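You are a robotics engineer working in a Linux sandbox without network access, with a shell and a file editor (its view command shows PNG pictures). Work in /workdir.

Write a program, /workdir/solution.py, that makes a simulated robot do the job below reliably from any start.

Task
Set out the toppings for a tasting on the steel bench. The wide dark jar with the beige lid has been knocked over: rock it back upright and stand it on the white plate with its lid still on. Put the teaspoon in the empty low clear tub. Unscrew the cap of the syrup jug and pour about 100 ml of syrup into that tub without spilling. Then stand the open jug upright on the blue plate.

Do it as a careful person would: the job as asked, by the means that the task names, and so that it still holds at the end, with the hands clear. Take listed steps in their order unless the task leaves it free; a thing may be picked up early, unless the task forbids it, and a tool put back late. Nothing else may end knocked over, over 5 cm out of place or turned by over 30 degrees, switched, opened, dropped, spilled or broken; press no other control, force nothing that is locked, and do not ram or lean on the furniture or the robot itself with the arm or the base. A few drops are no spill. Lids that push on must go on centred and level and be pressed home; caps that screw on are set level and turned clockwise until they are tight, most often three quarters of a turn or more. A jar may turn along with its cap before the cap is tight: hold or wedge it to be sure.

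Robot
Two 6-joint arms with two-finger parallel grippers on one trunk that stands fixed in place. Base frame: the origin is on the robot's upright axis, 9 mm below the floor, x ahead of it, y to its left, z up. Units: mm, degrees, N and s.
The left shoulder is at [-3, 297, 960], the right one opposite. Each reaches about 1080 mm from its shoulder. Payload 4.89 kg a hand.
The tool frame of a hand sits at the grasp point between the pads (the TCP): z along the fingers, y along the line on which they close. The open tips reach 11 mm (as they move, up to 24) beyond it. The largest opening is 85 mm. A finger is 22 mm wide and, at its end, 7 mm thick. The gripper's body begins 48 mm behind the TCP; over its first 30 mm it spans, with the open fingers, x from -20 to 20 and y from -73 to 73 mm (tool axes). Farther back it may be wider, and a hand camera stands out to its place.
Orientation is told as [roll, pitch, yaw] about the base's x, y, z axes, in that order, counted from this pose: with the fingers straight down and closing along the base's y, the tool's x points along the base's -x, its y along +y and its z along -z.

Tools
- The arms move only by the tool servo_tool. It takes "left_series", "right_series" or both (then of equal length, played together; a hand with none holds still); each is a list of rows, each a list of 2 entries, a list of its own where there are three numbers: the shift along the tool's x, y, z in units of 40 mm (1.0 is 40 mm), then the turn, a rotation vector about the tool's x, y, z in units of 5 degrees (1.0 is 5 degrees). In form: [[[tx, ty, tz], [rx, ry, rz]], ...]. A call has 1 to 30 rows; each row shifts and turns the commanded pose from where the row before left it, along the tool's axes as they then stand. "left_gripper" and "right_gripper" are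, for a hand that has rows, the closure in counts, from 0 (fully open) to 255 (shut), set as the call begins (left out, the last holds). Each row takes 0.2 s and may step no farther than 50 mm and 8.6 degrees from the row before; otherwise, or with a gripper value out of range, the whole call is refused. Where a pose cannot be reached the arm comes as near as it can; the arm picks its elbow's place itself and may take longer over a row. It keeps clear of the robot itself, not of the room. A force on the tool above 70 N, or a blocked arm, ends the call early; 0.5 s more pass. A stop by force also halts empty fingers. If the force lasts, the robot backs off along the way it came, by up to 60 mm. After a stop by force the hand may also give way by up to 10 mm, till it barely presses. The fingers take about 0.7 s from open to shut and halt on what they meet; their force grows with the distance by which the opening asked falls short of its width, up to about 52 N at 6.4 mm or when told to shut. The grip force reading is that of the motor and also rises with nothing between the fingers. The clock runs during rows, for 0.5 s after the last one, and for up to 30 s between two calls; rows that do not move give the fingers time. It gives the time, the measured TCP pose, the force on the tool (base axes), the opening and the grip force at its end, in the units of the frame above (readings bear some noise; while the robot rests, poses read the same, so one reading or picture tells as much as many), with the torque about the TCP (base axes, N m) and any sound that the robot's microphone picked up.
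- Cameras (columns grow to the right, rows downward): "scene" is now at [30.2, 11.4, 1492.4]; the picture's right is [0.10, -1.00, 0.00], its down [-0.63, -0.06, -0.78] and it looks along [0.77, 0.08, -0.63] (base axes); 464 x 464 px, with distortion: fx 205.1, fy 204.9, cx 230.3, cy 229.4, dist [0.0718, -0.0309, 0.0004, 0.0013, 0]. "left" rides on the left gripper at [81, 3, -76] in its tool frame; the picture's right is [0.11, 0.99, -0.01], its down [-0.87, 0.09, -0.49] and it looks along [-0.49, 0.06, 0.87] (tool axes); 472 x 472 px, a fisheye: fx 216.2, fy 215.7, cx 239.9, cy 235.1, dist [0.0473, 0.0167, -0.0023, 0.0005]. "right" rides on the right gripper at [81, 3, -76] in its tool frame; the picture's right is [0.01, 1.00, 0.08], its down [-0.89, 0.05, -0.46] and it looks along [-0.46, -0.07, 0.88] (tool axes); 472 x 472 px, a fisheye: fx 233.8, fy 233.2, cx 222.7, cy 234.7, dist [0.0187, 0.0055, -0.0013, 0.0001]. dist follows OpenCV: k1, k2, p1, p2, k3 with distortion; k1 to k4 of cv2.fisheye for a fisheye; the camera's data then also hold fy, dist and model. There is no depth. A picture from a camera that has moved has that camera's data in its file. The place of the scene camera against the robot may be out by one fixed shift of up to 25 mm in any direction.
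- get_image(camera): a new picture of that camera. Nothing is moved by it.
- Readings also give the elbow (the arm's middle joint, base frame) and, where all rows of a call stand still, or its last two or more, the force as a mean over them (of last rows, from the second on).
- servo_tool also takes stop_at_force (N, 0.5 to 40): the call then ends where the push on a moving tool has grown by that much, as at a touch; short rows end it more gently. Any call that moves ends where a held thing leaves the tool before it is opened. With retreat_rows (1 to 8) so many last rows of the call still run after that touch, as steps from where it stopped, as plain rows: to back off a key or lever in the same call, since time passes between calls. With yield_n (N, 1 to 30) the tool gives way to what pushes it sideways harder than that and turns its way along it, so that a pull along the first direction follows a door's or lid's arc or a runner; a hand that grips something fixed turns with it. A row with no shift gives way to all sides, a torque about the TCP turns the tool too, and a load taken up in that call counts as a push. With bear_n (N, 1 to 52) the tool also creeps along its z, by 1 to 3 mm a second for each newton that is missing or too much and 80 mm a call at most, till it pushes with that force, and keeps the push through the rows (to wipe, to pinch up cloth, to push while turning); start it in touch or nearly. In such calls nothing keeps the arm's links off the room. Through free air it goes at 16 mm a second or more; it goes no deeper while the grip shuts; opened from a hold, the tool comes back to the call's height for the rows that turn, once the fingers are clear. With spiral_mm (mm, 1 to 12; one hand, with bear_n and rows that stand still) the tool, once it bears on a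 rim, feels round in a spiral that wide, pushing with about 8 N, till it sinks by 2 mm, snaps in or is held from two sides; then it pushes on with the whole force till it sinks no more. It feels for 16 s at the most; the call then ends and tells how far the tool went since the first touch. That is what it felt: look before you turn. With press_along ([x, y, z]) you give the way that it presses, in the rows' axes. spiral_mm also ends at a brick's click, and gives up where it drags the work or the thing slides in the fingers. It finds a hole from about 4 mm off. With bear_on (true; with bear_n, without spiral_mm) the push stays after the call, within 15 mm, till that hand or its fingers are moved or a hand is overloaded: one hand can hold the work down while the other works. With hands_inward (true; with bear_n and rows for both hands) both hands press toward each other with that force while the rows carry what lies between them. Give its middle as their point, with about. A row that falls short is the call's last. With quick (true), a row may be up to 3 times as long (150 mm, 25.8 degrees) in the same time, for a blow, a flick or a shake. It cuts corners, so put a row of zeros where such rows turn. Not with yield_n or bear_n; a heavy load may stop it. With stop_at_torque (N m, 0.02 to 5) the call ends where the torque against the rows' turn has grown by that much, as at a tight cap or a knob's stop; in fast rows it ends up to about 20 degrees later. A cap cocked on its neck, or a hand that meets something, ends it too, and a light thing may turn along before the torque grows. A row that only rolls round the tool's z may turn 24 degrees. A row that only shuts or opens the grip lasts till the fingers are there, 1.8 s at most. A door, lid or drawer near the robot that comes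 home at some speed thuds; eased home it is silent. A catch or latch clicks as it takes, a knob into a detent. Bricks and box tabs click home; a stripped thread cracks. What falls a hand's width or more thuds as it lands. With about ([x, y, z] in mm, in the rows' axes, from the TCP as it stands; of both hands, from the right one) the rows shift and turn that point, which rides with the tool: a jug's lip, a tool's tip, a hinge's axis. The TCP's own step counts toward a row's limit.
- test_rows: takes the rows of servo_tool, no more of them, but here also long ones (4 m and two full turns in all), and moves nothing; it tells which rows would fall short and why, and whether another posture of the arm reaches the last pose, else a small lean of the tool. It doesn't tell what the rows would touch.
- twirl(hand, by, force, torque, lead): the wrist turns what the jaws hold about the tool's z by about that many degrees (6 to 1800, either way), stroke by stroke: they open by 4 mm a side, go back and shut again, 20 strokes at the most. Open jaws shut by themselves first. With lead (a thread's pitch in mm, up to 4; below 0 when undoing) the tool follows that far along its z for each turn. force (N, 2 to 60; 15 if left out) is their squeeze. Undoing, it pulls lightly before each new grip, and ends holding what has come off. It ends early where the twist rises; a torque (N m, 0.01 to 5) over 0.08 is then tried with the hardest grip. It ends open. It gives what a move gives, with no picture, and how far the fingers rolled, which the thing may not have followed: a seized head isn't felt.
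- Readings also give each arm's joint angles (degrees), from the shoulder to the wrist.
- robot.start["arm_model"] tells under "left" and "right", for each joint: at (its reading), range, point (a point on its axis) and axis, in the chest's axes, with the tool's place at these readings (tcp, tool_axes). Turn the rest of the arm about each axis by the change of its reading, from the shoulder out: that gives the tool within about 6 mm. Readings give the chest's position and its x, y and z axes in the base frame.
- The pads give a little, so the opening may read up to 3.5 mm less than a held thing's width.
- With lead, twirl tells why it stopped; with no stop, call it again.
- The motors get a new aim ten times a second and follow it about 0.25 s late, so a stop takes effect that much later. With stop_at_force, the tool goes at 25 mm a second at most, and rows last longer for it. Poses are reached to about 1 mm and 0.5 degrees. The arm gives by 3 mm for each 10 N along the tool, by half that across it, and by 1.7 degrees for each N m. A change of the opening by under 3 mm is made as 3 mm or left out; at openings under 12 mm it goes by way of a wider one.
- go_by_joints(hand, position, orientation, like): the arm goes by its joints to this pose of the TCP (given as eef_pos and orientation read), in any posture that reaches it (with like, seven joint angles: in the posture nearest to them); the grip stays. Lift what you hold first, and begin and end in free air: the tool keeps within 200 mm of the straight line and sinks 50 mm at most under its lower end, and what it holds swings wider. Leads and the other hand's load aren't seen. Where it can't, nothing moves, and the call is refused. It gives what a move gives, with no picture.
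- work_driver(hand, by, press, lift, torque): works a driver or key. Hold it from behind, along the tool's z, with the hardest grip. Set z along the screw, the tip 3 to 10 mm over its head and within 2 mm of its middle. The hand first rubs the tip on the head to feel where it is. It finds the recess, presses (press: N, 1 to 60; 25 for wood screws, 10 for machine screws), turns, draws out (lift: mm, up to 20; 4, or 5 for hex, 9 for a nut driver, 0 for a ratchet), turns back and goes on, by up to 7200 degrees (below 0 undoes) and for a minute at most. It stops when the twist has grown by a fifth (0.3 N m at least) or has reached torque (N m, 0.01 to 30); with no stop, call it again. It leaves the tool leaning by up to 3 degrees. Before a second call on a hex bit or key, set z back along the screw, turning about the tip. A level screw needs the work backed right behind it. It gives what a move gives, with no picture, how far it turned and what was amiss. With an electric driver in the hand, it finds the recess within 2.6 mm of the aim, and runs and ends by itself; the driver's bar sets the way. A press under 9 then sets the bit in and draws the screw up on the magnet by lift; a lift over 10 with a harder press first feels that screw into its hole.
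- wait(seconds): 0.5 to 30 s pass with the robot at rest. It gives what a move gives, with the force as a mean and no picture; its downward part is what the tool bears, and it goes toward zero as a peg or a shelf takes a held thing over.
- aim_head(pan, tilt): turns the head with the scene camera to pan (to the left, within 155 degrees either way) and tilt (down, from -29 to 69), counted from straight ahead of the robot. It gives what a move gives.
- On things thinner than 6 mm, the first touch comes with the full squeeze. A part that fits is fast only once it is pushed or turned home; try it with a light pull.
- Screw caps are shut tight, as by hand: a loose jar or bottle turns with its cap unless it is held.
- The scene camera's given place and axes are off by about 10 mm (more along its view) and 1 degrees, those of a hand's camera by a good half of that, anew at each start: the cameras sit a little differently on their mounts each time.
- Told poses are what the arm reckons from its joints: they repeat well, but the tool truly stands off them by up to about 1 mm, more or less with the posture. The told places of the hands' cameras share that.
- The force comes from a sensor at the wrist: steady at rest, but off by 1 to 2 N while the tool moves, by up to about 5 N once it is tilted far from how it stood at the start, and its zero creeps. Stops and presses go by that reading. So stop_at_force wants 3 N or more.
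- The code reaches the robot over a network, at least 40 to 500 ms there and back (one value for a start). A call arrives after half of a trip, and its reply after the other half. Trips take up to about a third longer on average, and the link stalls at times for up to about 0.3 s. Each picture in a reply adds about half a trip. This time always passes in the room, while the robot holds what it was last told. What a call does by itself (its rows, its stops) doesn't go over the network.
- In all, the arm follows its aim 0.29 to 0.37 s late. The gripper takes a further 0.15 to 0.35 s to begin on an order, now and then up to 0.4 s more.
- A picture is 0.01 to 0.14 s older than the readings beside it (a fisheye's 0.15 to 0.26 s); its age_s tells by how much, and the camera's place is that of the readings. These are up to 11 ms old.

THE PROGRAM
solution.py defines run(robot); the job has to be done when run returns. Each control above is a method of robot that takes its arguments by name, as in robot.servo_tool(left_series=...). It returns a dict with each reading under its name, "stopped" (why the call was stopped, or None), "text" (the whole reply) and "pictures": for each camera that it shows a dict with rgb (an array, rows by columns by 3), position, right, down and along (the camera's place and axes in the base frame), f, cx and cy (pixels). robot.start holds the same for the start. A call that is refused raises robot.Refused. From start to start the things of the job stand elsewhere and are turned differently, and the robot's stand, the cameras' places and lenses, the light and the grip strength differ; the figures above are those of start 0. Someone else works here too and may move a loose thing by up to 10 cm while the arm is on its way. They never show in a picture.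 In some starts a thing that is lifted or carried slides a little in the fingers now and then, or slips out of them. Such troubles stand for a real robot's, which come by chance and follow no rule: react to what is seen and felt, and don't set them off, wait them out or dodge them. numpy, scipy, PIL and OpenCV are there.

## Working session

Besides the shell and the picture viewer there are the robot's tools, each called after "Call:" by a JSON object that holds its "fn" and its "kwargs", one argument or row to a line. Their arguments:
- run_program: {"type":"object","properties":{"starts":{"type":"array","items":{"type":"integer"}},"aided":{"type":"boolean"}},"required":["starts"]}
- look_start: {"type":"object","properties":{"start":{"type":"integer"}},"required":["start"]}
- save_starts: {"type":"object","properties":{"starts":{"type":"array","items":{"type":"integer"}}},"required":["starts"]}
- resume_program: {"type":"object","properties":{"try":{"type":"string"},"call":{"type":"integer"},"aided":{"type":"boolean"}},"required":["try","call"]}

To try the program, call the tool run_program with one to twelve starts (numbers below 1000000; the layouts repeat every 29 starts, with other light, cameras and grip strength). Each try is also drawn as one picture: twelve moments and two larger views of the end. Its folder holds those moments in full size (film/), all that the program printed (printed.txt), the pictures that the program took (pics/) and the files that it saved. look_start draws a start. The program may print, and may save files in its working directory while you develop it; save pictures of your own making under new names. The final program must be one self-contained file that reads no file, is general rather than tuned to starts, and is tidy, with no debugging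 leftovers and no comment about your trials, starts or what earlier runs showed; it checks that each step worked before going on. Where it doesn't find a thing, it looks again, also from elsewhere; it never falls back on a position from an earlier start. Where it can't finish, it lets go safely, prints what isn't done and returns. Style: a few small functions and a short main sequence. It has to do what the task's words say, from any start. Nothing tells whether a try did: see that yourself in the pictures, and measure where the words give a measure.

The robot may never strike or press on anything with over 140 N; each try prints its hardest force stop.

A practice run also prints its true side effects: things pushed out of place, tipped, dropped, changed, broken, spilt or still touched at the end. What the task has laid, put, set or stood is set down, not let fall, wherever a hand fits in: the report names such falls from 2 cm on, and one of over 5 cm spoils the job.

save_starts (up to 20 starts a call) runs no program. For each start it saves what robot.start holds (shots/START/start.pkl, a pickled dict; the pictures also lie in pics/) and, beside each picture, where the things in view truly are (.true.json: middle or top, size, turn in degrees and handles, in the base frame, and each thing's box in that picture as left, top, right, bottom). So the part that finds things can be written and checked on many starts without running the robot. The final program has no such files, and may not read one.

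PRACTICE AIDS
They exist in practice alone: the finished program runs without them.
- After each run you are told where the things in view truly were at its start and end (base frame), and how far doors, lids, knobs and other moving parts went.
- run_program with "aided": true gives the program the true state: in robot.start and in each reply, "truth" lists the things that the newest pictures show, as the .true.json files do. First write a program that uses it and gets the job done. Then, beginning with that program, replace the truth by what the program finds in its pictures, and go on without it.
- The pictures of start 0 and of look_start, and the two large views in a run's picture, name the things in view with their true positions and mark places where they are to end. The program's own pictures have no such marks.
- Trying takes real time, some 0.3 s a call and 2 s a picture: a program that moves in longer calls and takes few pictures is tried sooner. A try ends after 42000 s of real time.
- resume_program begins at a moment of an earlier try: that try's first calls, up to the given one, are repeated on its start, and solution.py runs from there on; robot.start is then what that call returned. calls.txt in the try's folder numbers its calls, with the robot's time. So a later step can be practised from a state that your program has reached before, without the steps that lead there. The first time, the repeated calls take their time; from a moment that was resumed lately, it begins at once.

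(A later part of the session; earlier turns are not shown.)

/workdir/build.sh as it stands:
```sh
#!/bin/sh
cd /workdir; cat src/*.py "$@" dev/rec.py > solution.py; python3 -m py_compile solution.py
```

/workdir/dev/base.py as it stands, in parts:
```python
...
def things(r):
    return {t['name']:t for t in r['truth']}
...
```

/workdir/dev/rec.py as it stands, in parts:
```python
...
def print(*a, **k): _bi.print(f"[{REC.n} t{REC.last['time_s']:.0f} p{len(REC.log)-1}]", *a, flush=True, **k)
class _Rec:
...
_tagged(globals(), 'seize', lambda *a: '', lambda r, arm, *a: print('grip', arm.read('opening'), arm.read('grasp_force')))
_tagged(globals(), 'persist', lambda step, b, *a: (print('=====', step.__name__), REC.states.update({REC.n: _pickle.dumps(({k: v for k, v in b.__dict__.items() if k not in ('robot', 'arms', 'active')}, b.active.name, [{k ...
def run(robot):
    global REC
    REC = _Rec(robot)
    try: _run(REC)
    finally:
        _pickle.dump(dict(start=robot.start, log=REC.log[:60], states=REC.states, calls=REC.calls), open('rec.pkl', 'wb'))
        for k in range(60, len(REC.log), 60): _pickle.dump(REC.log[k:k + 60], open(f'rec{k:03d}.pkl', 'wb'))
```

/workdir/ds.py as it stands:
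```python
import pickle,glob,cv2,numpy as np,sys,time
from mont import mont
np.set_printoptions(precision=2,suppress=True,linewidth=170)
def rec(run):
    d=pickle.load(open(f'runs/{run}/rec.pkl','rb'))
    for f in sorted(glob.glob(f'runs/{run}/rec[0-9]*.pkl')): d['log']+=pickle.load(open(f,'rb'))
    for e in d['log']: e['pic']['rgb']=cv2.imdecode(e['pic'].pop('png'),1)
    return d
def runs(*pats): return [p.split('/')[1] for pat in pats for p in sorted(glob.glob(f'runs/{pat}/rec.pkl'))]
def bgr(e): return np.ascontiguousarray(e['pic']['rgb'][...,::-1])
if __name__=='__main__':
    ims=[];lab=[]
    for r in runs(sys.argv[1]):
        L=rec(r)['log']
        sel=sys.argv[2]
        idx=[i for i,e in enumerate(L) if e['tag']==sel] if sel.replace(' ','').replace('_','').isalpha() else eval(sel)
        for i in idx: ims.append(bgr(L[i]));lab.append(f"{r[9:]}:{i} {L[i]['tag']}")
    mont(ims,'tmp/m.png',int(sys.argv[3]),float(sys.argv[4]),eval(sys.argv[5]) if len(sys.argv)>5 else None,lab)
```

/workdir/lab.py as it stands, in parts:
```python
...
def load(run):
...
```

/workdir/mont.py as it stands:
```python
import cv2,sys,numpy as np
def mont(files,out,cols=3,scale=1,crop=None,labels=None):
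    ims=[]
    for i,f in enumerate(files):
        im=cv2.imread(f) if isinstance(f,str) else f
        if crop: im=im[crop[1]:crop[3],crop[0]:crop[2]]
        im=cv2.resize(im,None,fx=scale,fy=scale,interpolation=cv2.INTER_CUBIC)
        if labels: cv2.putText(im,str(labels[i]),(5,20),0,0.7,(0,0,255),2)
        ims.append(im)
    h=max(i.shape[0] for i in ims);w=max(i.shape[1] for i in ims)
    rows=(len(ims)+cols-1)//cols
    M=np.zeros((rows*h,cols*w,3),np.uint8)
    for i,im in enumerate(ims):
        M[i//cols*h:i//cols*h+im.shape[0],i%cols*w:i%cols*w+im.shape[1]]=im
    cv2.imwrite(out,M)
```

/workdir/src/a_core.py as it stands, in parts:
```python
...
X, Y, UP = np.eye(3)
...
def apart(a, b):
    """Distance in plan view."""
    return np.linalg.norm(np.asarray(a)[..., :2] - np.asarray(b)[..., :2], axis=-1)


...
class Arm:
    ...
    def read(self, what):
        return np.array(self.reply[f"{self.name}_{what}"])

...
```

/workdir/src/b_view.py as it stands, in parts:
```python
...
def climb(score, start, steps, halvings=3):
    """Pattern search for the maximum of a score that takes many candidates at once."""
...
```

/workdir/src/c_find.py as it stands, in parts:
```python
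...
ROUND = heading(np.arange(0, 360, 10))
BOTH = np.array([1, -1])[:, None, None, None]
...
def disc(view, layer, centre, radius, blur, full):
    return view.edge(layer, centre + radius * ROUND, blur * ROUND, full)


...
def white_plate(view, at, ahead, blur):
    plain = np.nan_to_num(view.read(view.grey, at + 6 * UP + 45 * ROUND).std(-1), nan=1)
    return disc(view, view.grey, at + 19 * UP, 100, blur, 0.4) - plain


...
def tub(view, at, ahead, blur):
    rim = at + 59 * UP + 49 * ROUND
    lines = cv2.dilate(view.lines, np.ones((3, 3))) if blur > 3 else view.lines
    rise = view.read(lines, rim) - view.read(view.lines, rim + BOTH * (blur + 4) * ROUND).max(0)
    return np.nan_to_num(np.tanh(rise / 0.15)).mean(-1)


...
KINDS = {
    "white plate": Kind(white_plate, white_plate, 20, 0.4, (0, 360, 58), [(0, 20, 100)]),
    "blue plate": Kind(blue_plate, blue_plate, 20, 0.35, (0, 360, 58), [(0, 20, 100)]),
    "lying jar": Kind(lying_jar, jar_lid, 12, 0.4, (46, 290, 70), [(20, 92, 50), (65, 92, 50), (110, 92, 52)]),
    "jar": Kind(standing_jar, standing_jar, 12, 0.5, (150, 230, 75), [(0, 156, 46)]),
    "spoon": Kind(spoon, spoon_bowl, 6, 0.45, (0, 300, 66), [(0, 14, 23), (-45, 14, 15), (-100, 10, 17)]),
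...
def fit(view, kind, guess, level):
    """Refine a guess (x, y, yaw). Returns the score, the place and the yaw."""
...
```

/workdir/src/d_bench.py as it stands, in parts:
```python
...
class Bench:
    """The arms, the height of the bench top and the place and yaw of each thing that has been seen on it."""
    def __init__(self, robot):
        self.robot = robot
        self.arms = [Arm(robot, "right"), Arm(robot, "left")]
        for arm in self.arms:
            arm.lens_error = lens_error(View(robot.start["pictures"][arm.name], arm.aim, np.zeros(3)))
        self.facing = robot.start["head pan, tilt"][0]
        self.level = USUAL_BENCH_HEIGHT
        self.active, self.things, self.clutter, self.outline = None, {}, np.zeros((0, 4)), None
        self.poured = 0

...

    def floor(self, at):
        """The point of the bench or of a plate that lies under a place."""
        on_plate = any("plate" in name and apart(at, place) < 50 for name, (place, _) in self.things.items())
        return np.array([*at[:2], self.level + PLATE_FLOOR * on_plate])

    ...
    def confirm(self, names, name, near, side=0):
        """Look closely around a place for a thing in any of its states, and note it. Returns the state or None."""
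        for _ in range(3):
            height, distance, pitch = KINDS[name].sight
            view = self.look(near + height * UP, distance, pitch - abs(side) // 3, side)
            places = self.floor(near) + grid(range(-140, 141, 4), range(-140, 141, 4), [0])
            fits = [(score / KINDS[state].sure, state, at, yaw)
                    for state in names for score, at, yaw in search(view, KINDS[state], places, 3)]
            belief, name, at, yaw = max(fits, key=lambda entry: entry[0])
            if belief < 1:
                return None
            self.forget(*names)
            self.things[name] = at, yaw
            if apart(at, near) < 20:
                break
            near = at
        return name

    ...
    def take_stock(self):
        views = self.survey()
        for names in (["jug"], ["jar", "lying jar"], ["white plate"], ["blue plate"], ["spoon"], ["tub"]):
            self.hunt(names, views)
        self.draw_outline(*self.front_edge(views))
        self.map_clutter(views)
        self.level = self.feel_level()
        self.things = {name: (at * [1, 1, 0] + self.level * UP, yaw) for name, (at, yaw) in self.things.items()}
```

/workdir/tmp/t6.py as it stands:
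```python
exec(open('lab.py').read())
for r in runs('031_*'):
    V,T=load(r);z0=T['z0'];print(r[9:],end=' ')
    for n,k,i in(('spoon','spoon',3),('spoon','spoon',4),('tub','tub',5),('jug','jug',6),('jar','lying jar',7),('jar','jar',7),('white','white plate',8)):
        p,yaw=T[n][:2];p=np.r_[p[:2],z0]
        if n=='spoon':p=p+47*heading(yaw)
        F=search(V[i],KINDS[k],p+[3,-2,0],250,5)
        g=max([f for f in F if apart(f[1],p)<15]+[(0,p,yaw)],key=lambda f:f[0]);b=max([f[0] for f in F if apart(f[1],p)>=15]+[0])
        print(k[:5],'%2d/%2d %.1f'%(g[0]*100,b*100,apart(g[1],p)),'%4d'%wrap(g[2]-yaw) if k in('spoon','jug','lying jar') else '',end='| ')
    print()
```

```bash
cd /workdir && cat dev/e19.py; python3 ds.py "032_start0" "[10,18,28]" 3 1 >/dev/null; cp tmp/m.png tmp/m1.png; cat runs/032_start0/printed.txt | cut -c1-200 | head -40
```

```text
import warnings;warnings.simplefilter('ignore')
def axes(az,th):
    d=heading(az);t=np.radians(th);return np.sin(t)*d+np.cos(t)*UP,-np.cos(t)*d+np.sin(t)*UP
def jugpt(ax,az,th,r,z,s=45):
    d=heading(az);a,n=axes(az,th)
    H=ax+46*d;th1=90-np.degrees(np.arctan2(17,s))
    if th<=th1: return H+3*UP+(46+r)*n+(z-3)*a
    a1,n1=axes(az,th1);C=H+s*d+20*UP;q=C-H-3*UP
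    return C+(46+r-q@n1+3)*n+(z-3-q@a1)*a
def jugpt(ax,az,th,r,z,s=45):
    d=heading(az);a,n=axes(az,th);F=ax+45*d+4*UP;C=F+s*d+16*UP
    th1=90-np.degrees(np.arctan2(16,s)+np.arcsin(4/np.hypot(16,s)))
    if th<=th1: return F+(45+r)*n+(z-4)*a
    return C+(49+r)*n+(z-4-(C-F)@axes(az,th1)[0])*a
def rel(b,h,az):
    t=things(b.last)['maple syrup jug'];a,n=axes(az,t['tilt'])
    base=np.array(t['centre'])-102.5*a-4*n;p,R=b.pose(h);q=p+11*R[:,2]-base
    print('   tilt',t['tilt'],t['yaw'],'hinge in jug: z %.1f n %.1f'%(q@a,q@n),'lip',base+205*a-16*n,[ (k['centre'],k['tilt']) for k in b.last['truth'] if k['name'] in('jug cap','portion tub')])
def weigh(b,h): return b.do('wait',seconds=1)[h+'_mean force'][2]
def run(robot):
    b=Bot(robot);h='right';az=-70
    tub=np.array([777,-395,844.]);d=heading(az);cap=tub-205*d
    open_jug(b,h,[720,-110],az+180,cap[:2])
    ax,yaw=jug_truth(b);az0=yaw-180
    def pt(F,az,th,r,z): a,n=axes(az,th);return F+(45+r)*n+(z-4)*a
    def pose(F,az,th):
        R=pitched(az,min(45+th,100));return pt(F,az,th,43,178)-11*R[:,2],R
    F0=ax+45*heading(az0)+4*UP
    p,R=pose(F0,az0,0);print(ik(h,p,R))
    b.move(h,*[(p+[0,0,170],turn(UP,t)@DOWN) for t in np.linspace(110,az+180,3)],ang=20)
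    b.move(h,(p+[0,0,50],R),grip=150)
    b.move(h,(p,R),step=10);print('zero',weigh(b,h));b.grip(h,255)
    b.move(h,*[pose(F0,az0,t) for t in(7,14,22)],pose(F0+30*UP,az0,22),step=10,ang=3);print('W',weigh(b,h));b.shot(h);b.do('wait',seconds=.5);rel(b,h,az)
    F=cap-5*d+24*UP
    b.move(h,pose(F+10*UP,az,22),step=10);print('W',weigh(b,h));rel(b,h,az)
    for z in(3,1,-1,-3,-5): b.move(h,pose(F+z*UP,az,22),step=3);print(z,weigh(b,h))
    def pp(th):
        sh=min(0,(tub-26*d-pt(F,az,th,-16,205))@d)
        return pose(F+sh*d-4*UP*np.clip((60-th)/20,0,1),az,th)
    for last in (80,82,83):
        th=22
        for a in (30,40,55,70,76,last):
            r=b.move(h,*[pp(t) for t in np.linspace(th,a,6)[1:]],step=10,ang=3);th=a
            if last==80 or a==last:b.shot(h,a);b.do('wait',seconds=.5);b.info(h,a);rel(b,h,az)
        b.do('wait',seconds=20);b.shot(h,f'{a} end')
        b.move(h,*[pp(t) for t in np.linspace(th,70,6)],step=5,ang=3);b.shot(h,'back')
        b.move(h,*[pp(t) for t in np.linspace(70,22,12)],pose(F+10*UP,az,22),step=10,ang=3);print('W',weigh(b,h),weigh(b,h));rel(b,h,az)
        if last!=83:b.move(h,pp(22),step=3)
    b.move(h,pose(F0+30*UP,az0,22),*[pose(F0,az0,t) for t in(22,14,7,0)],step=10,ang=3);b.info(h,'down');b.grip(h,150);print('zero',weigh(b,h));rel(b,h,az)
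    b.move(h,(p+[0,0,100],R))
    b.shot('scene')
    b.dump()
[20 t37 p5] see jug [760.9  -8.4 850. ] 216 err [-2.4 -1.7 -9. ] 2 tilt 0
[23 t43 p6] see lying jar [712.3 161.8 850. ] 6 err [ 8.  -0.1 -2. ] 1 tilt 90
[27 t54 p7] see white plate [778.2 331.1 850. ] 0 err [13.2 -0.9 -9. ]  tilt 0
[30 t59 p8] see blue plate [1028.8   16.9  850. ] 0 err [ 6.8  1.9 -9. ]  tilt 0
[34 t72 p9] see spoon [ 946.7 -338.3  850. ] 98 err [ 6.9  0.4 -9. ] -2 tilt 0
[37 t76 p10] NOT SEEN ['tub'] ('tub', array([ 723.2, -279. ,  850. ]))
[40 t83 p11] NOT SEEN ['tub'] ('tub', array([1189.2, -328.4,  850. ]))
[44 t94 p12] NOT SEEN ['tub'] ('tub', array([955.6, 832.8, 850. ]))
[63 t122 p18] NOT SEEN ['tub'] ('tub', array([ 722.2, -285. ,  850. ]))
[67 t130 p19] NOT SEEN ['tub'] ('tub', array([1236.9, -374.7,  850. ]))
[70 t135 p20] NOT SEEN ['tub'] ('tub', array([1197.3, -325. ,  850. ]))
[91 t173 p26] NOT SEEN ['tub'] ('tub', array([850.8, 830.6, 850. ]))
[94 t176 p27] NOT SEEN ['tub'] ('tub', array([958.8, 841.7, 850. ]))
[98 t185 p28] NOT SEEN ['tub'] ('tub', array([ 724. , -261.4,  850. ]))
Traceback (most recent call last):
  File "solution.py", line 1115, in run
    try: _run(REC)
         ~~~~^^^^^
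  File "solution.py", line 1053, in run
    bench.take_stock()
    ~~~~~~~~~~~~~~~~^^
  File "solution.py", line 650, in take_stock
    self.hunt(names, views)
    ~~~~~~~~~^^^^^^^^^^^^^^
  File "solution.py", line 592, in hunt
    raise Lost(f"the {names[0]} is nowhere to be seen")
<run_path>.Lost: the tub is nowhere to be seen
```

View /workdir/tmp/m1.png

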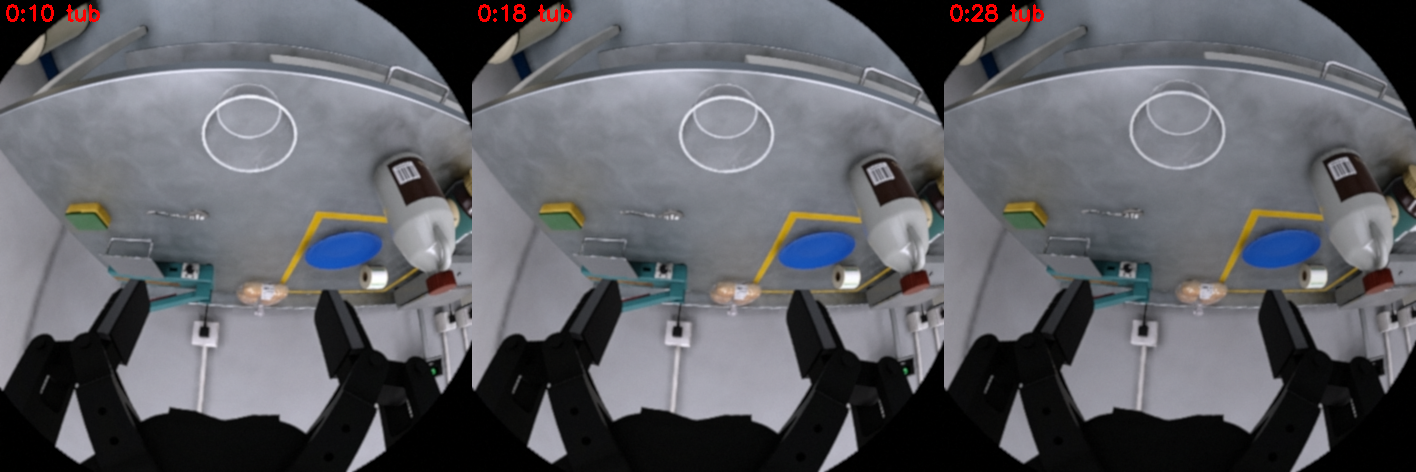

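```bash
cd /workdir && cat > tmp/t7.py <<'E'
exec(open('lab.py').read())
def ring(view,P,R,blur=1.5):
    rim=P[:,None]+R*ROUND
    return np.nan_to_num(view.read(view.lines,rim)).mean(-1)
for r in runs('031_*','032_*'):
    V,T=load(r);z0=T['z0'];p=T['tub'][0]
    i=5 if r<'032' else next(k for k,v in enumerate(V) if v.tag=='tub')
    v=V[i];out=[]
    for dz in(-10,-5,0,5,10):
        s,at,_=fit(v,KINDS['tub'],[*(p[:2]+(v.eye-p-59*UP)[:2]*dz/(v.eye[2]-z0-59)),0],z0+dz);out.append(round(float(s),2))
    b,s=climb(lambda G:np.nan_to_num(v.read(v.lines,np.c_[G[:,:2],0*G[:,0]+z0+59][:,None]+G[:,2,None,None]*ROUND)).mean(-1),[*p[:2],49],[1,1,1],4)
    print(r,out,b-[*p[:2],0],round(float(s),2),np.linalg.norm(v.eye-p-59*UP).round())
E
python3 tmp/t7.py
```

```text
031_start16 [0.18, 0.62, 0.92, 0.96, 0.9] [ 0.   -0.25 50.06] 0.32 279.0
031_start21 [0.16, 0.78, 0.96, 0.98, 0.95] [ 0.88 -1.19 50.12] 0.39 289.0
031_start25 [0.16, 0.55, 0.94, 0.99, 0.98] [ 2.44  2.44 50.62] 0.43 298.0
031_start39 [0.36, 0.87, 0.97, 0.98, 0.91] [-0.56 -3.19 49.81] 0.38 304.0
031_start58 [0.15, 0.38, 0.87, 0.95, 0.9] [ 1.31  1.25 50.5 ] 0.32 281.0
031_start59 [0.18, 0.64, 0.95, 0.98, 0.95] [ 0.69 -1.44 50.25] 0.4 285.0
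031_start60 [0.12, 0.51, 0.91, 0.97, 0.95] [ 3.12 -1.88 50.38] 0.35 286.0
031_start61 [0.22, 0.63, 0.94, 0.99, 0.98] [ 0.94  0.5  50.31] 0.43 291.0
031_start62 [0.17, 0.62, 0.93, 0.97, 0.93] [ 0.62  1.5  50.38] 0.35 301.0
031_start63 [0.19, 0.84, 0.98, 0.99, 0.93] [-1.   -0.38 49.88] 0.47 281.0
031_start64 [0.11, 0.75, 0.96, 0.99, 0.97] [ 1.69 -3.75 50.19] 0.4 303.0
031_start71 [0.13, 0.68, 0.95, 0.98, 0.95] [ 0.44 -2.   50.25] 0.41 291.0
032_start0 [0.11, 0.49, 0.92, 0.97, 0.94] [ 3.81 -0.69 50.31] 0.34 260.0
032_start2 [0.12, 0.29, 0.78, 0.93, 0.91] [ 2.75 -0.25 50.5 ] 0.29 274.0
```

```bash
cd /workdir && python3 ds.py "032_start2" "[21,22,23]" 3 1 >/dev/null; cat runs/032_start2/printed.txt | cut -c1-160 | head -40
```

```text
[20 t37 p5] see jug [681.5  89.9 850. ] 102 err [ 1.2 -1.1  3. ] 8 tilt 0
[23 t44 p6] see lying jar [778.4 102.  850. ] 7 err [ 1.3  0.4 16. ] 5 tilt 90
[27 t55 p7] see white plate [811.3 306.5 850. ] 0 err [ 1.3 -2.5  3. ]  tilt 0
[30 t61 p8] see blue plate [ 981.2 -125.6  850. ] 0 err [ 0.2 -1.6  3. ]  tilt 0
[34 t74 p9] see spoon [ 831.1 -361.4  850. ] 46 err [2.  1.2 3. ] -1 tilt 0
[37 t79 p10] see tub [ 679.4 -361.8  850. ] 0 err [0.4 0.2 3. ]  tilt 0
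[40 t91 p10] STOP stopped in row 24 (right hand): the force on the tool changed by as much as was asked; the commanded pose now 
[42 t95 p10] level 846.9 [np.float64(847.0)]
[42 t95 p10] ===== stand_jar
[46 t104 p11] see white plate [809.5 306.2 852.9] 0 err [-0.5 -2.8  5.9]  tilt 0
[49 t108 p12] see lying jar [779.4 100.  846.9] 5 err [ 2.4 -1.6 12.9] 3 tilt 90
[52 t112 p13] see jug [681.5  89.5 846.9] 96 err [ 1.2 -1.5 -0.1] 2 tilt 0
[52 t112 p13] approach jug right pitch 90
[56 t124 p14] DEV hover jug 0.41 [-1.6  2.2  0. ]
[60 t132 p14] grip 40.9 20.3
[67 t145 p14] Trying again, as the jug was in the way.
[71 t154 p15] see white plate [809.7 306.2 852.9] 0 err [-0.3 -2.8  5.9]  tilt 0
[74 t158 p16] see lying jar [778.9  99.5 846.9] 6 err [ 1.9 -2.1 12.9] 4 tilt 90
[74 t158 p16] approach lying jar left pitch 65
[77 t163 p17] DEV hover lying jar 0.5 [-2.7  0.6  0. ]
[81 t170 p17] grip 81.5 20.4
[88 t185 p18] see white plate [809.8 306.2 852.9] 0 err [-0.2 -2.8  5.9]  tilt 0
[91 t190 p19] see jar [876.8 109.2 846.9] 0 err [-0.2 -0.8 -0.1]  tilt 0
[91 t190 p19] approach jar left pitch 70
[94 t196 p20] DEV hover jar 0.8 [ 0.9 -0.9  0. ]
[98 t203 p20] grip 80.9 20.5
[102 t209 p21] DEV target white plate 0.05 [-65.8 114.1   0. ]
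[110 t222 p22] NOT SEEN ('white plate',) ('white plate', array([809.8, 306.2, 852.9]), 0)
[113 t226 p23] NOT SEEN ('white plate',) ('white plate', array([809.8, 306.2, 852.9]), 35)
[116 t232 p24] NOT SEEN ('white plate',) ('white plate', array([809.8, 306.2, 852.9]), -35)
[136 t269 p30] NOT SEEN ('white plate',) ('white plate', array([1143. ,  555.1,  846.9]))
[140 t281 p31] NOT SEEN ('white plate',) ('white plate', array([1103.7, -695.2,  846.9]))
[144 t292 p32] NOT SEEN ('white plate',) ('white plate', array([812.2, 301.3, 846.9]))
[163 t323 p38] NOT SEEN ('white plate',) ('white plate', array([1100.8, -706.2,  846.9]))
[167 t334 p39] NOT SEEN ('white plate',) ('white plate', array([1133.1,  411.1,  846.9]))
[170 t342 p40] NOT SEEN ('white plate',) ('white plate', array([1142.3,  550.8,  846.9]))
[190 t381 p46] NOT SEEN ('white plate',) ('white plate', array([1163.1,  574.9,  846.9]))
[193 t387 p47] NOT SEEN ('white plate',) ('white plate', array([730.2, 390. , 846.9]))
[196 t392 p48] NOT SEEN ('white plate',) ('white plate', array([1140.8,  487.2,  846.9]))
Traceback (most recent call last):
```

View /workdir/tmp/m.png

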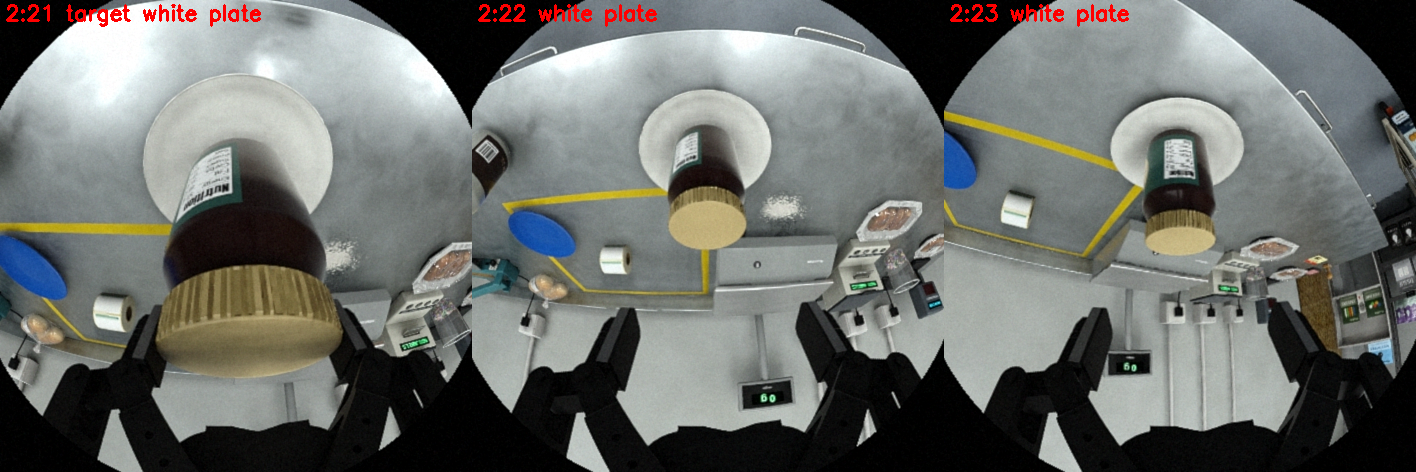

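```bash
cd /workdir && python3 - <<'E'
import re
def sub(f,a,b):
    s=open(f).read();assert s.count(a)==1,(f,a,s.count(a));open(f,'w').write(s.replace(a,b))
sub('src/c_find.py','''    plain = np.nan_to_num(view.read(view.grey, at + 6 * UP + 45 * ROUND).std(-1), nan=1)
    return disc(view, view.grey, at + 19 * UP, 100, blur, 0.4) - plain
''','''    face = view.read(view.grey, at + 15 * UP + 80 * ROUND)
    uneven = np.median(abs(face - np.roll(face, 4, -1)), -1)
    return disc(view, view.grey, at + 19 * UP, 100, blur, 0.4) - np.nan_to_num(uneven, nan=1)
''')
sub('src/c_find.py','''    rim = at + 59 * UP + 49 * ROUND
    lines = cv2.dilate(view.lines, np.ones((3, 3))) if blur > 3 else view.lines
    rise = view.read(lines, rim) - view.read(view.lines, rim + BOTH * (blur + 4) * ROUND).max(0)
    return np.nan_to_num(np.tanh(rise / 0.15)).mean(-1)
''','''    rim = at + 59 * UP + 50.25 * ROUND
    wide = cv2.dilate(view.lines, np.ones((3, 3)))
    lines = wide if blur > 3 else (wide + view.lines) / 2
    rise = view.read(lines, rim) - view.read(view.lines, rim + BOTH * (blur + 4) * ROUND).max(0)
    return np.nan_to_num(np.tanh(rise / 0.15)).mean(-1)
''')
sub('src/d_bench.py','''    def floor(self, at):
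        """The point of the bench or of a plate that lies under a place."""
        on_plate = any("plate" in name and apart(at, place) < 50 for name, (place, _) in self.things.items())
''','''    def floor(self, at, *but):
        """The point of the bench or of a plate that lies under a place."""
        on_plate = any("plate" in name and apart(at, self.things[name][0]) < 50 for name in self.things.keys() - but)
''')
sub('src/d_bench.py','places = self.floor(near) + grid','places = self.floor(near, name) + grid')
sub('src/d_bench.py','''            self.things[name] = at, yaw
            if apart''','''            self.things[name], self.seen_in[name] = (at, yaw), view
            if apart''')
sub('src/d_bench.py','''        self.active, self.things, self.clutter, self.outline = None, {}, np.zeros((0, 4)), None
''','''        self.active, self.things, self.seen_in = None, {}, {}
        self.clutter, self.outline = np.zeros((0, 4)), None
''')
sub('src/d_bench.py','''        self.things = {name: (at * [1, 1, 0] + self.level * UP, yaw) for name, (at, yaw) in self.things.items()}
''','''        for name, (at, yaw) in self.things.items():
            self.things[name] = fit(self.seen_in[name], KINDS[name], [*at[:2], yaw], self.level)[1:]
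''')
sub('dev/rec.py','''    REC = _Rec(robot)
''','''    REC = _Rec(robot)
    if '_RESUME' in globals():
        n, first, blob = _RESUME; REC.n = n
        state, active, arms = _pickle.loads(blob); todo = [False]
        def init(b, r):
            b.__dict__.update(state); b.robot = r; b.arms = [Arm.__new__(Arm) for _ in arms]; b.seen_in = {}
            for a, d in zip(b.arms, arms): a.__dict__.update(d, robot=r, reply=r.start)
            b.active = next(a for a in b.arms if a.name == active)
        Bench.__init__, Bench.take_stock = init, lambda b: None
        old = persist
        def skip(step, *a):
            todo[0] |= step.__name__ == first
            return old(step, *a) if todo[0] else None
        globals()['persist'] = skip
''')
sub('dev/rec.py',"('robot', 'arms', 'active')","('robot', 'arms', 'active', 'seen_in')")
E
cat > ed.py <<'E'
def sub(f,a,b):
    s=open(f).read();assert s.count(a)==1,(f,a,s.count(a));open(f,'w').write(s.replace(a,b))
E
cat > resume.py <<'E'
"""python3 resume.py RUN STEP [extra.py]: builds a solution that starts at that step"""
import sys,pickle,os,re
run,step=sys.argv[1:3]
n=[int(m) for m in re.findall(r'\[(\d+) t\d+ p-?\d+\] ===== '+step,open(f'runs/{run}/printed.txt').read())][0]
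st=pickle.load(open(f'runs/{run}/rec.pkl','rb'))['states'][n]
open('tmp/state.py','w').write(f'\n_RESUME={n,step,st!r}\n'.replace(repr(repr(st)),repr(st)))
os.system('./build.sh tmp/state.py '+' '.join(sys.argv[3:]));print('resume',run,'at call',n)
E
./build.sh; sed -i 's/F=search(V\[i\],KINDS\[k\],p+\[3,-2,0\],250,5)/F=search(V[i],KINDS[k],p+[3,-2,0]+grid(range(-200,201,4),range(-200,201,4),[0]),5)/' tmp/t6.py; python3 tmp/t6.py
```

```text
16 spoon 66/25 1.0    3| spoon 78/23 2.7    0| tub 96/29 0.3 | jug 71/21 0.4   -4| lying 56/17 0.6    0| jar  0/14 0.0 | white 85/14 0.9 | 
21 spoon 75/12 2.0    0| spoon 81/42 2.0   -1| tub 98/23 1.5 | jug 63/19 0.9   -1| lying 55/ 0 2.7   -2| jar  0/11 0.0 | white 89/12 4.4 | 
25 spoon 78/25 3.0    0| spoon 84/34 1.9    1| tub 98/25 2.6 | jug 62/22 1.9 -110| lying 26/27 14.3   99| jar 70/15 2.3 | white 83/13 2.1 | 
39 spoon 67/30 4.0    0| spoon 70/18 3.0    0| tub 97/26 3.6 | jug 69/23 0.9   -1| lying 53/13 3.1    1| jar  0/13 0.0 | white 88/ 1 3.5 | 
58 spoon 72/27 4.8   -4| spoon 85/42 2.1    0| tub 95/21 1.6 | jug 71/23 0.8    0| lying 52/21 4.0    1| jar  0/11 0.0 | white 80/13 4.9 | 
59 spoon 68/20 3.8   -1| spoon 82/39 2.7    0| tub 98/27 1.3 | jug 68/20 0.6    2| lying 56/20 2.9    1| jar  0/17 0.0 | white 84/16 4.4 | 
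60 spoon 59/17 11.1   -3| spoon 86/36 3.4    0| tub 97/24 3.2 | jug 65/28 0.4    1| lying 51/21 2.5    1| jar  0/12 0.0 | white 86/17 0.9 | 
61 spoon 71/38 3.2    3| spoon 81/32 0.5    1| tub 99/17 1.3 | jug 74/21 0.5   -3| lying 58/25 3.2    1| jar  0/18 0.0 | white 76/12 2.9 | 
62 spoon 72/38 4.2   -3| spoon 88/40 2.0    0| tub 97/29 1.5 | jug 68/28 1.2    0| lying 52/20 3.4    1| jar  0/14 0.0 | white 86/11 4.1 | 
63 spoon 78/19 1.1    0| spoon 87/26 0.9    0| tub 99/27 0.8 | jug 76/17 0.6 -137| lying 50/30 3.2    1| jar  0/12 0.0 | white 86/ 0 3.0 | 
64 spoon 83/33 4.9    1| spoon 85/34 5.3    1| tub 98/31 3.8 | jug 64/26 2.1    0| lying 58/10 1.3    0| jar  0/22 0.0 | white 83/12 0.2 | 
71 spoon 67/14 4.9    0| spoon 88/29 3.2    0| tub 98/27 2.2 | jug 69/19 1.2    2| lying 52/ 0 3.6   -1| jar  0/13 0.0 | white 81/ 0 3.5 | 
```

Call:
{"fn": "run_program", "kwargs": {
  "starts": [0,2,13,9],
  "aided": true
}}

```text
start 0: the program ran to its end; ended at 258 s after 143 calls; force stops 0; side effects: none; picture: runs/033_start0/film.png
truly, at the start (base frame, mm): hazelnut spread jar middle [774.0, 168.0, 904.0], turned 95.0 degrees; side plate middle [765.0, 332.0, 869.0], turned -107.0 degrees; maple syrup jug middle [760.0, -9.0, 961.0], turned -146.0 degrees; portion tub middle [716.0, -272.0, 889.0], turned 53.0 degrees; side plate middle [1022.0, 15.0, 869.0], turned -164.0 degrees; teaspoon middle [948.0, -385.0, 866.0], turned 100.0 degrees
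truly, at the end (base frame, mm): hazelnut spread jar middle [769.0, 331.0, 942.0], turned 40.0 degrees; side plate middle [765.0, 332.0, 869.0], turned -107.0 degrees; maple syrup jug middle [760.0, -9.0, 961.0], turned -146.0 degrees; portion tub middle [716.0, -273.0, 889.0], turned 53.0 degrees; side plate middle [1022.0, 15.0, 869.0], turned -164.0 degrees; teaspoon middle [724.0, -293.0, 905.0], turned 100.0 degrees; jug cap middle [763.0, -7.0, 1057.0], turned -96.0 degrees; jar lid middle [769.0, 331.0, 1012.0], turned 40.0 degrees
truly, parts that move: sample drawer slides from 0 (shut) to 360 (open) mm: 0 at the start, 0 to 0 on the way, 0 at the end; shop scale tare button slides from 0 (shut) to 2 (open) mm: -0 at the start, -0 to -0 on the way, -0 at the end; sealer time dial turns from 0 (shut) to 180 (open) degrees: 0 at the start, 0 to 0 on the way, 0 at the end; sealer arm turns from 0 (shut) to 20 (open) degrees: -0 at the start, -0 to -0 on the way, -0 at the end; ticket drawer slides from 0 (shut) to 360 (open) mm: 0 at the start, 0 to 0 on the way, 0 at the end
[20 t37 p5] see jug [760.9  -8.5 850. ] 217 err [-2.4 -1.7 -9. ] 3 tilt 0
[23 t43 p6] see lying jar [712.2 161.6 850. ] 5 err [ 8.  -0.3 -2. ] 0 tilt 90
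[27 t54 p7] see white plate [777.9 331.5 850. ] 0 err [12.9 -0.5 -9. ]  tilt 0
[30 t59 p8] see blue plate [1028.9   16.7  850. ] 0 err [ 6.9  1.7 -9. ]  tilt 0
[34 t71 p9] see spoon [ 947.3 -338.7  850. ] 98 err [ 7.4  0.  -9. ] -2 tilt 0
[37 t76 p10] see tub [ 726.1 -271.8  850. ] 0 err [10.1  0.2 -9. ]  tilt 0
[40 t86 p10] STOP stopped in row 21 (right hand): the force on the tool changed by as much as was asked; the commanded pose now 
[42 t90 p10] level 857.9 [np.float64(859.0)]
[42 t90 p10] ===== stand_jar
[46 t99 p11] see white plate [770.  331.  857.9] 0 err [ 5.  -1.  -1.1]  tilt 0
[49 t102 p12] see lying jar [708.2 162.6 857.9] 8 err [4.  0.7 5.9] 3 tilt 90
[49 t102 p12] approach lying jar left pitch 65
[52 t106 p13] DEV hover lying jar 0.39 [-2.4 -0.6  0. ]
[56 t111 p13] grip 81.3 29.9
[63 t125 p14] see white plate [769.5 331.4 857.9] 0 err [ 4.5 -0.6 -1.1]  tilt 0
[69 t131 p16] see lying jar [712.7 165.2 857.9] 9 err [4.4 0.3 9.9] 4 tilt 90
[69 t131 p16] approach lying jar left pitch 65
[72 t135 p17] DEV hover lying jar 0.34 [-1.2 -1.5  0. ]
[76 t141 p17] grip 81.6 30.1
[83 t155 p18] see white plate [769.6 331.5 857.9] 0 err [ 4.6 -0.5 -1.1]  tilt 0
[86 t159 p19] see jar [808.4 175.4 857.9] 0 err [ 1.4 -0.6 -1.1]  tilt 0
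[86 t159 p19] approach jar left pitch 90
[89 t162 p20] DEV hover jar 0.51 [0.  0.3 0. ]
[93 t168 p20] grip 80.9 51.1
[97 t174 p21] DEV target white plate 0.06 [-84.5 -80.4   0. ]
[105 t185 p22] see white plate [769.1 331.6 857.9] 0 err [ 4.1 -0.4 -1.1]  tilt 0
[108 t188 p23] see jar [770.4 330.5 863.9] 0 err [ 1.4 -0.5 -1.1]  tilt 0
[108 t188 p23] ===== put_spoon
[112 t196 p24] see tub [ 720.4 -272.3  857.9] 0 err [ 4.4 -0.3 -1.1]  tilt 0
[115 t201 p25] see spoon [ 943.5 -338.7  857.9] 98 err [ 3.7  0.1 -1.1] -2 tilt 0
[115 t201 p25] approach spoon right pitch 79
[118 t208 p26] DEV hover spoon 0.85 [-4.5  3.   0. ]
[122 t215 p26] grip 6.8 51.1
[126 t223 p27] DEV target tub 0.32 [-4.9  0.7  0. ]
[131 t232 p27] ===== open_syrup
[134 t238 p28] see tub with spoon [ 721.1 -272.5  857.9] 103 err [ 5.1  0.5 -1.1]  tilt 0
[143 t258 p31] see open jug [628.6  -8.6 857.9] 212 err [-134.7   -1.9   -1.1] -2 tilt 0

start 2: the program ran to its end; ended at 448 s after 222 calls; force stops 0; side effects: none; picture: runs/033_start2/film.png
truly, at the start (base frame, mm): hazelnut spread jar middle [847.0, 104.0, 893.0], turned 92.0 degrees; side plate middle [810.0, 309.0, 857.0], turned -172.0 degrees; maple syrup jug middle [680.0, 95.0, 949.0], turned 94.0 degrees; portion tub middle [679.0, -362.0, 877.0], turned 46.0 degrees; side plate middle [981.0, -124.0, 857.0], turned -167.0 degrees; teaspoon middle [797.0, -397.0, 854.0], turned 47.0 degrees; jug cap middle [681.0, 92.0, 1045.0], turned 141.0 degrees; jar lid middle [777.0, 101.0, 893.0], turned 92.0 degrees
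truly, at the end (base frame, mm): hazelnut spread jar middle [814.0, 308.0, 930.0], turned 32.0 degrees; side plate middle [810.0, 309.0, 857.0], turned -172.0 degrees; maple syrup jug middle [730.0, -19.0, 949.0], turned 114.0 degrees; portion tub middle [679.0, -362.0, 877.0], turned 46.0 degrees; side plate middle [981.0, -124.0, 857.0], turned -167.0 degrees; teaspoon middle [666.0, -378.0, 892.0], turned 47.0 degrees; jug cap middle [726.0, -160.0, 857.0], turned 128.0 degrees; jar lid middle [814.0, 308.0, 1000.0], turned 32.0 degrees
truly, parts that move: sample drawer slides from 0 (shut) to 360 (open) mm: 0 at the start, 0 to 0 on the way, 0 at the end; shop scale tare button slides from 0 (shut) to 2 (open) mm: -0 at the start, -0 to -0 on the way, -0 at the end; sealer time dial turns from 0 (shut) to 180 (open) degrees: 0 at the start, 0 to 0 on the way, 0 at the end; sealer arm turns from 0 (shut) to 20 (open) degrees: -0 at the start, -0 to -0 on the way, -0 at the end; ticket drawer slides from 0 (shut) to 360 (open) mm: 0 at the start, 0 to 0 on the way, 0 at the end
 90
[74 t159 p16] approach lying jar left pitch 65
[77 t164 p17] DEV hover lying jar 0.5 [-1.8  1.2  0. ]
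[81 t170 p17] grip 81.5 19.9
[82 t172 p17] STOP stopped in row 7 (left hand): the held thing left the tool; the commanded pose is now the measured one
[85 t177 p17] Trying again, as the left arm stopped in row 7 (left hand): the held thing left the tool; the commanded pose is now the measured one.
[88 t181 p18] see white plate [813.  306.2 846.8] 0 err [ 3.  -2.8 -0.2]  tilt 0
[91 t185 p19] see lying jar [782.3 101.7 846.8] 6 err [ 1.2 -1.6 14.8] 3 tilt 90
[91 t185 p19] approach lying jar left pitch 65
[94 t190 p20] DEV hover lying jar 0.51 [-1.5  1.2  0. ]
[98 t196 p20] grip 80.9 19.8
[105 t213 p21] see white plate [813.5 306.2 846.8] 0 err [ 3.5 -2.8 -0.2]  tilt 0
[108 t218 p22] see jar [881.3 113.  846.8] 0 err [ 0.3 -1.  -0.2]  tilt 0
[108 t218 p22] approach jar left pitch 70
[111 t223 p23] DEV hover jar 0.8 [ 0.6 -0.3  0. ]
[115 t230 p23] grip 80.5 20.8
[119 t236 p24] DEV target white plate 0.14 [-65.8 113.4   0. ]
[127 t249 p25] see white plate [812.3 305.7 846.8] 0 err [ 2.3 -3.3 -0.2]  tilt 0
[130 t252 p26] see jar [814.1 305.1 852.8] 0 err [ 0.1 -2.9 -0.2]  tilt 0
[130 t252 p26] ===== put_spoon
[134 t262 p27] see tub [ 681.9 -361.3  846.8] 0 err [ 2.9  0.7 -0.2]  tilt 0
[137 t266 p28] see spoon [ 832.3 -362.1  846.8] 46 err [ 3.3  0.5 -0.2] -1 tilt 0
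[137 t266 p28] approach spoon right pitch 90
[140 t273 p29] DEV hover spoon 0.89 [-3.  -0.7  0. ]
[144 t280 p29] grip 7.3 20.9
[148 t288 p30] DEV target tub 0.21 [ -6.7 120.9   0. ]
[153 t298 p30] ===== open_syrup
[156 t304 p31] see tub with spoon [ 681.9 -360.8  846.8] 48 err [ 2.9  1.2 -0.2]  tilt 0
[165 t320 p34] see jug [727.7 -92.3 846.8] 87 err [ 1.9 -0.5 -0.2] 14 tilt 0
[165 t320 p34] approach jug right pitch 90
[168 t328 p35] DEV hover jug 0.4 [-1.7  1.8  0. ]
[172 t336 p35] grip 40.9 20.5
[182 t354 p36] see tub with spoon [ 681.9 -362.8  846.8] 47 err [ 2.9 -0.8 -0.2]  tilt 0
[185 t360 p37] see jug [731.2 -24.1 846.8] 119 err [ 0.7 -1.4 -0.2] 6 tilt 0
[185 t360 p37] approach jug right pitch 90
[188 t366 p38] DEV hover jug 0.7 [0.1 1.2 0. ]
[192 t374 p38] grip 40.3 20.8
[193 t377 p38] DEV loosen 10 0.06 [ 0.3 -4.4 17.7] 19.9
[199 t389 p38] grip 40.9 20.9
[205 t408 p38] grip 40.9 20.9
[209 t419 p38] DEV lift 1 -0.3 40.9
[219 t441 p39] see tub with spoon [ 681.9 -361.3  846.8] 45 err [ 2.9  0.7 -0.2]  tilt 0
[222 t448 p40] see open jug [731.7 -23.6 846.8] 104 err [ 0.1 -0.9 -0.2] -10 tilt 0

start 13: the program ran to its end; ended at 372 s after 188 calls; force stops 0; side effects: none; picture: runs/033_start13/film.png
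truly, at the start (base frame, mm): hazelnut spread jar middle [846.0, -165.0, 900.0], turned 43.0 degrees; side plate middle [949.0, 112.0, 865.0], turned 26.0 degrees; maple syrup jug middle [678.0, -343.0, 957.0], turned 106.0 degrees; portion tub middle [493.0, -482.0, 885.0], turned 159.0 degrees; side plate middle [843.0, -485.0, 865.0], turned 154.0 degrees; teaspoon middle [797.0, -686.0, 862.0], turned -42.0 degrees; jug cap middle [679.0, -347.0, 1053.0], turned 106.0 degrees
truly, at the end (base frame, mm): hazelnut spread jar middle [944.0, 112.0, 938.0], turned -51.0 degrees; side plate middle [949.0, 112.0, 865.0], turned 26.0 degrees; maple syrup jug middle [744.0, -289.0, 957.0], turned 96.0 degrees; portion tub middle [493.0, -482.0, 885.0], turned 159.0 degrees; side plate middle [843.0, -485.0, 865.0], turned 154.0 degrees; teaspoon middle [479.0, -467.0, 900.0], turned -44.0 degrees; jug cap middle [629.0, -329.0, 865.0], turned 78.0 degrees; label roll middle [1060.0, -391.0, 890.0], turned 40.0 degrees
truly, parts that move: sealer arm turns from 0 (shut) to 20 (open) degrees: -0 at the start, -0 to -0 on the way, -0 at the end; sealer time dial turns from 0 (shut) to 180 (open) degrees: 0 at the start, 0 to 0 on the way, 0 at the end; sample drawer slides from 0 (shut) to 360 (open) mm: 0 at the start, 0 to 0 on the way, 0 at the end; shop scale tare button slides from 0 (shut) to 2 (open) mm: -0 at the start, -0 to -0 on the way, -0 at the end; ticket drawer slides from 0 (shut) to 360 (open) mm: 0 at the start, 0 to 0 on the way, 0 at the end
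.4]  tilt 0
[46 t85 p12] see lying jar [ 796.3 -116.3  854.6] 310 err [-2.  -2.5  6.6] -3 tilt 90
[46 t85 p12] approach lying jar right pitch 65
[49 t90 p13] DEV hover lying jar 0.5 [0.3 1.5 0. ]
[53 t96 p13] grip 81.5 39.0
[60 t112 p14] see white plate [948.2 112.7 854.6] 0 err [-0.8  0.7 -0.4]  tilt 0
[63 t117 p15] see jar [ 864.4 -192.7  854.6] 0 err [-1.6  0.3 -0.4]  tilt 0
[63 t117 p15] approach jar left pitch 50
[68 t130 p16] DEV hover jar 0.35 [12.6 -3.3  0. ]
[70 t133 p16] NOTE left hand out of reach, approached as far as the arm can row 3 (row 3: joint 3 at its end (1 is at the shoulder); short by 12.0 mm and 0.0 degrees)
[71 t134 p16] Trying again, as the jar has moved.
[74 t138 p17] see white plate [950.5 109.5 854.6] 0 err [ 1.5 -2.5 -0.4]  tilt 0
[78 t148 p18] see jar [ 864.5 -192.7  854.6] 0 err [-1.5  0.3 -0.4]  tilt 0
[78 t148 p18] approach jar left pitch 50
[83 t162 p19] DEV hover jar 0.36 [ 9.9 -1.2  0. ]
[87 t169 p19] grip 80.5 90.6
[91 t176 p20] DEV target white plate 0.4 [-0.3  1.   0. ]
[99 t187 p21] see white plate [949.6 110.5 854.6] 0 err [ 0.6 -1.5 -0.4]  tilt 0
[102 t193 p22] see jar [944.6 114.  860.6] 0 err [ 0.6  2.  -0.4]  tilt 0
[102 t193 p22] ===== put_spoon
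[106 t203 p23] see tub [ 491.7 -482.8  854.6] 0 err [-1.3 -0.8 -0.4]  tilt 0
[109 t209 p24] see spoon [ 830.3 -718.8  854.6] 318 err [-1.7 -1.3 -0.4] 0 tilt 0
[109 t209 p24] approach spoon right pitch 90
[112 t214 p25] DEV hover spoon 0.82 [-0.4  1.9  0. ]
[116 t222 p25] grip 7.3 92.3
[120 t231 p26] DEV target tub 0.31 [1.5 0.8 0. ]
[125 t241 p26] ===== open_syrup
[128 t247 p27] see tub with spoon [ 491.9 -482.1  854.6] 322 err [-1.1 -0.1 -0.4]  tilt 0
[131 t253 p28] see jug [ 678.7 -347.8  854.6] 111 err [-0.4 -0.9 -0.4] 5 tilt 0
[131 t253 p28] approach jug right pitch 90
[134 t260 p29] DEV hover jug 0.34 [1.  1.2 0. ]
[138 t268 p29] grip 40.5 93.6
[148 t285 p30] see tub with spoon [ 491.9 -482.1  854.6] 321 err [-1.1 -0.1 -0.4]  tilt 0
[151 t291 p31] see jug [ 745.  -293.5  854.6] 95 err [-1.2 -0.5 -0.4] 2 tilt 0
[151 t291 p31] approach jug right pitch 90
[154 t294 p32] DEV hover jug 0.7 [-0.3 -0.5  0. ]
[158 t301 p32] grip 40.8 90.1
[159 t305 p32] DEV loosen 10 0.04 [-1.6 -0.3 20. ] 90.5
[165 t316 p32] grip 40.8 89.7
[171 t335 p32] grip 40.8 90.7
[175 t345 p32] DEV lift 1 1.1600000000000001 40.8
[185 t366 p33] see tub with spoon [ 491.9 -482.3  854.6] 318 err [-1.1 -0.3 -0.4]  tilt 0
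[188 t372 p34] see open jug [ 743.7 -292.5  854.6] 99 err [-0.8  0.5 -0.4] 3 tilt 0

start 9: the program crashed; ended at 139 s after 81 calls; force stops 0; side effects: none; picture: runs/033_start9/film.png
truly, at the start (base frame, mm): hazelnut spread jar middle [796.0, 101.0, 887.0], turned 82.0 degrees; side plate middle [796.0, 406.0, 851.0], turned -158.0 degrees; maple syrup jug middle [663.0, -80.0, 944.0], turned -59.0 degrees; portion tub middle [655.0, -258.0, 871.0], turned 39.0 degrees; side plate middle [965.0, -184.0, 851.0], turned -120.0 degrees; teaspoon middle [752.0, -466.0, 848.0], turned 164.0 degrees; jug cap middle [661.0, -77.0, 1040.0], turned 26.0 degrees
truly, at the end (base frame, mm): hazelnut spread jar middle [796.0, 101.0, 887.0], turned 82.0 degrees; side plate middle [796.0, 406.0, 851.0], turned -158.0 degrees; maple syrup jug middle [663.0, -80.0, 944.0], turned -59.0 degrees; portion tub middle [655.0, -258.0, 871.0], turned 39.0 degrees; side plate middle [965.0, -184.0, 851.0], turned -120.0 degrees; teaspoon middle [752.0, -466.0, 848.0], turned 164.0 degrees
truly, parts that move: sealer arm turns from 0 (shut) to 20 (open) degrees: -0 at the start, -0 to -0 on the way, -0 at the end; sealer time dial turns from 0 (shut) to 180 (open) degrees: 0 at the start, 0 to 0 on the way, 0 at the end
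[20 t31 p5] NOT SEEN ['jug'] ('jug', array([660.6, -69.4, 850. ]))
[23 t38 p6] NOT SEEN ['jug'] ('jug', array([ 922.9, -581.8,  850. ]))
[26 t41 p7] NOT SEEN ['jug'] ('jug', array([ 918.2, -452.2,  850. ]))
[46 t73 p13] NOT SEEN ['jug'] ('jug', array([661.5, -67.3, 850. ]))
[50 t82 p14] NOT SEEN ['jug'] ('jug', array([ 883.2, -368.6,  850. ]))
[53 t84 p15] NOT SEEN ['jug'] ('jug', array([ 886.3, -440.6,  850. ]))
[73 t120 p21] NOT SEEN ['jug'] ('jug', array([659. , -85.8, 850. ]))
[76 t127 p22] NOT SEEN ['jug'] ('jug', array([ 932.3, -615.1,  850. ]))
[81 t138 p23] NOT SEEN ['jug'] ('jug', array([458.7, 594.9, 850. ]))
Traceback (most recent call last):
  File "solution.py", line 1132, in run
    try: _run(REC)
         ~~~~^^^^^
  File "solution.py", line 1057, in run
    bench.take_stock()
    ~~~~~~~~~~~~~~~~^^
  File "solution.py", line 653, in take_stock
    self.hunt(names, views)
    ~~~~~~~~~^^^^^^^^^^^^^^
  File "solution.py", line 595, in hunt
    raise Lost(f"the {names[0]} is nowhere to be seen")
<run_path>.Lost: the jug is nowhere to be seen
```

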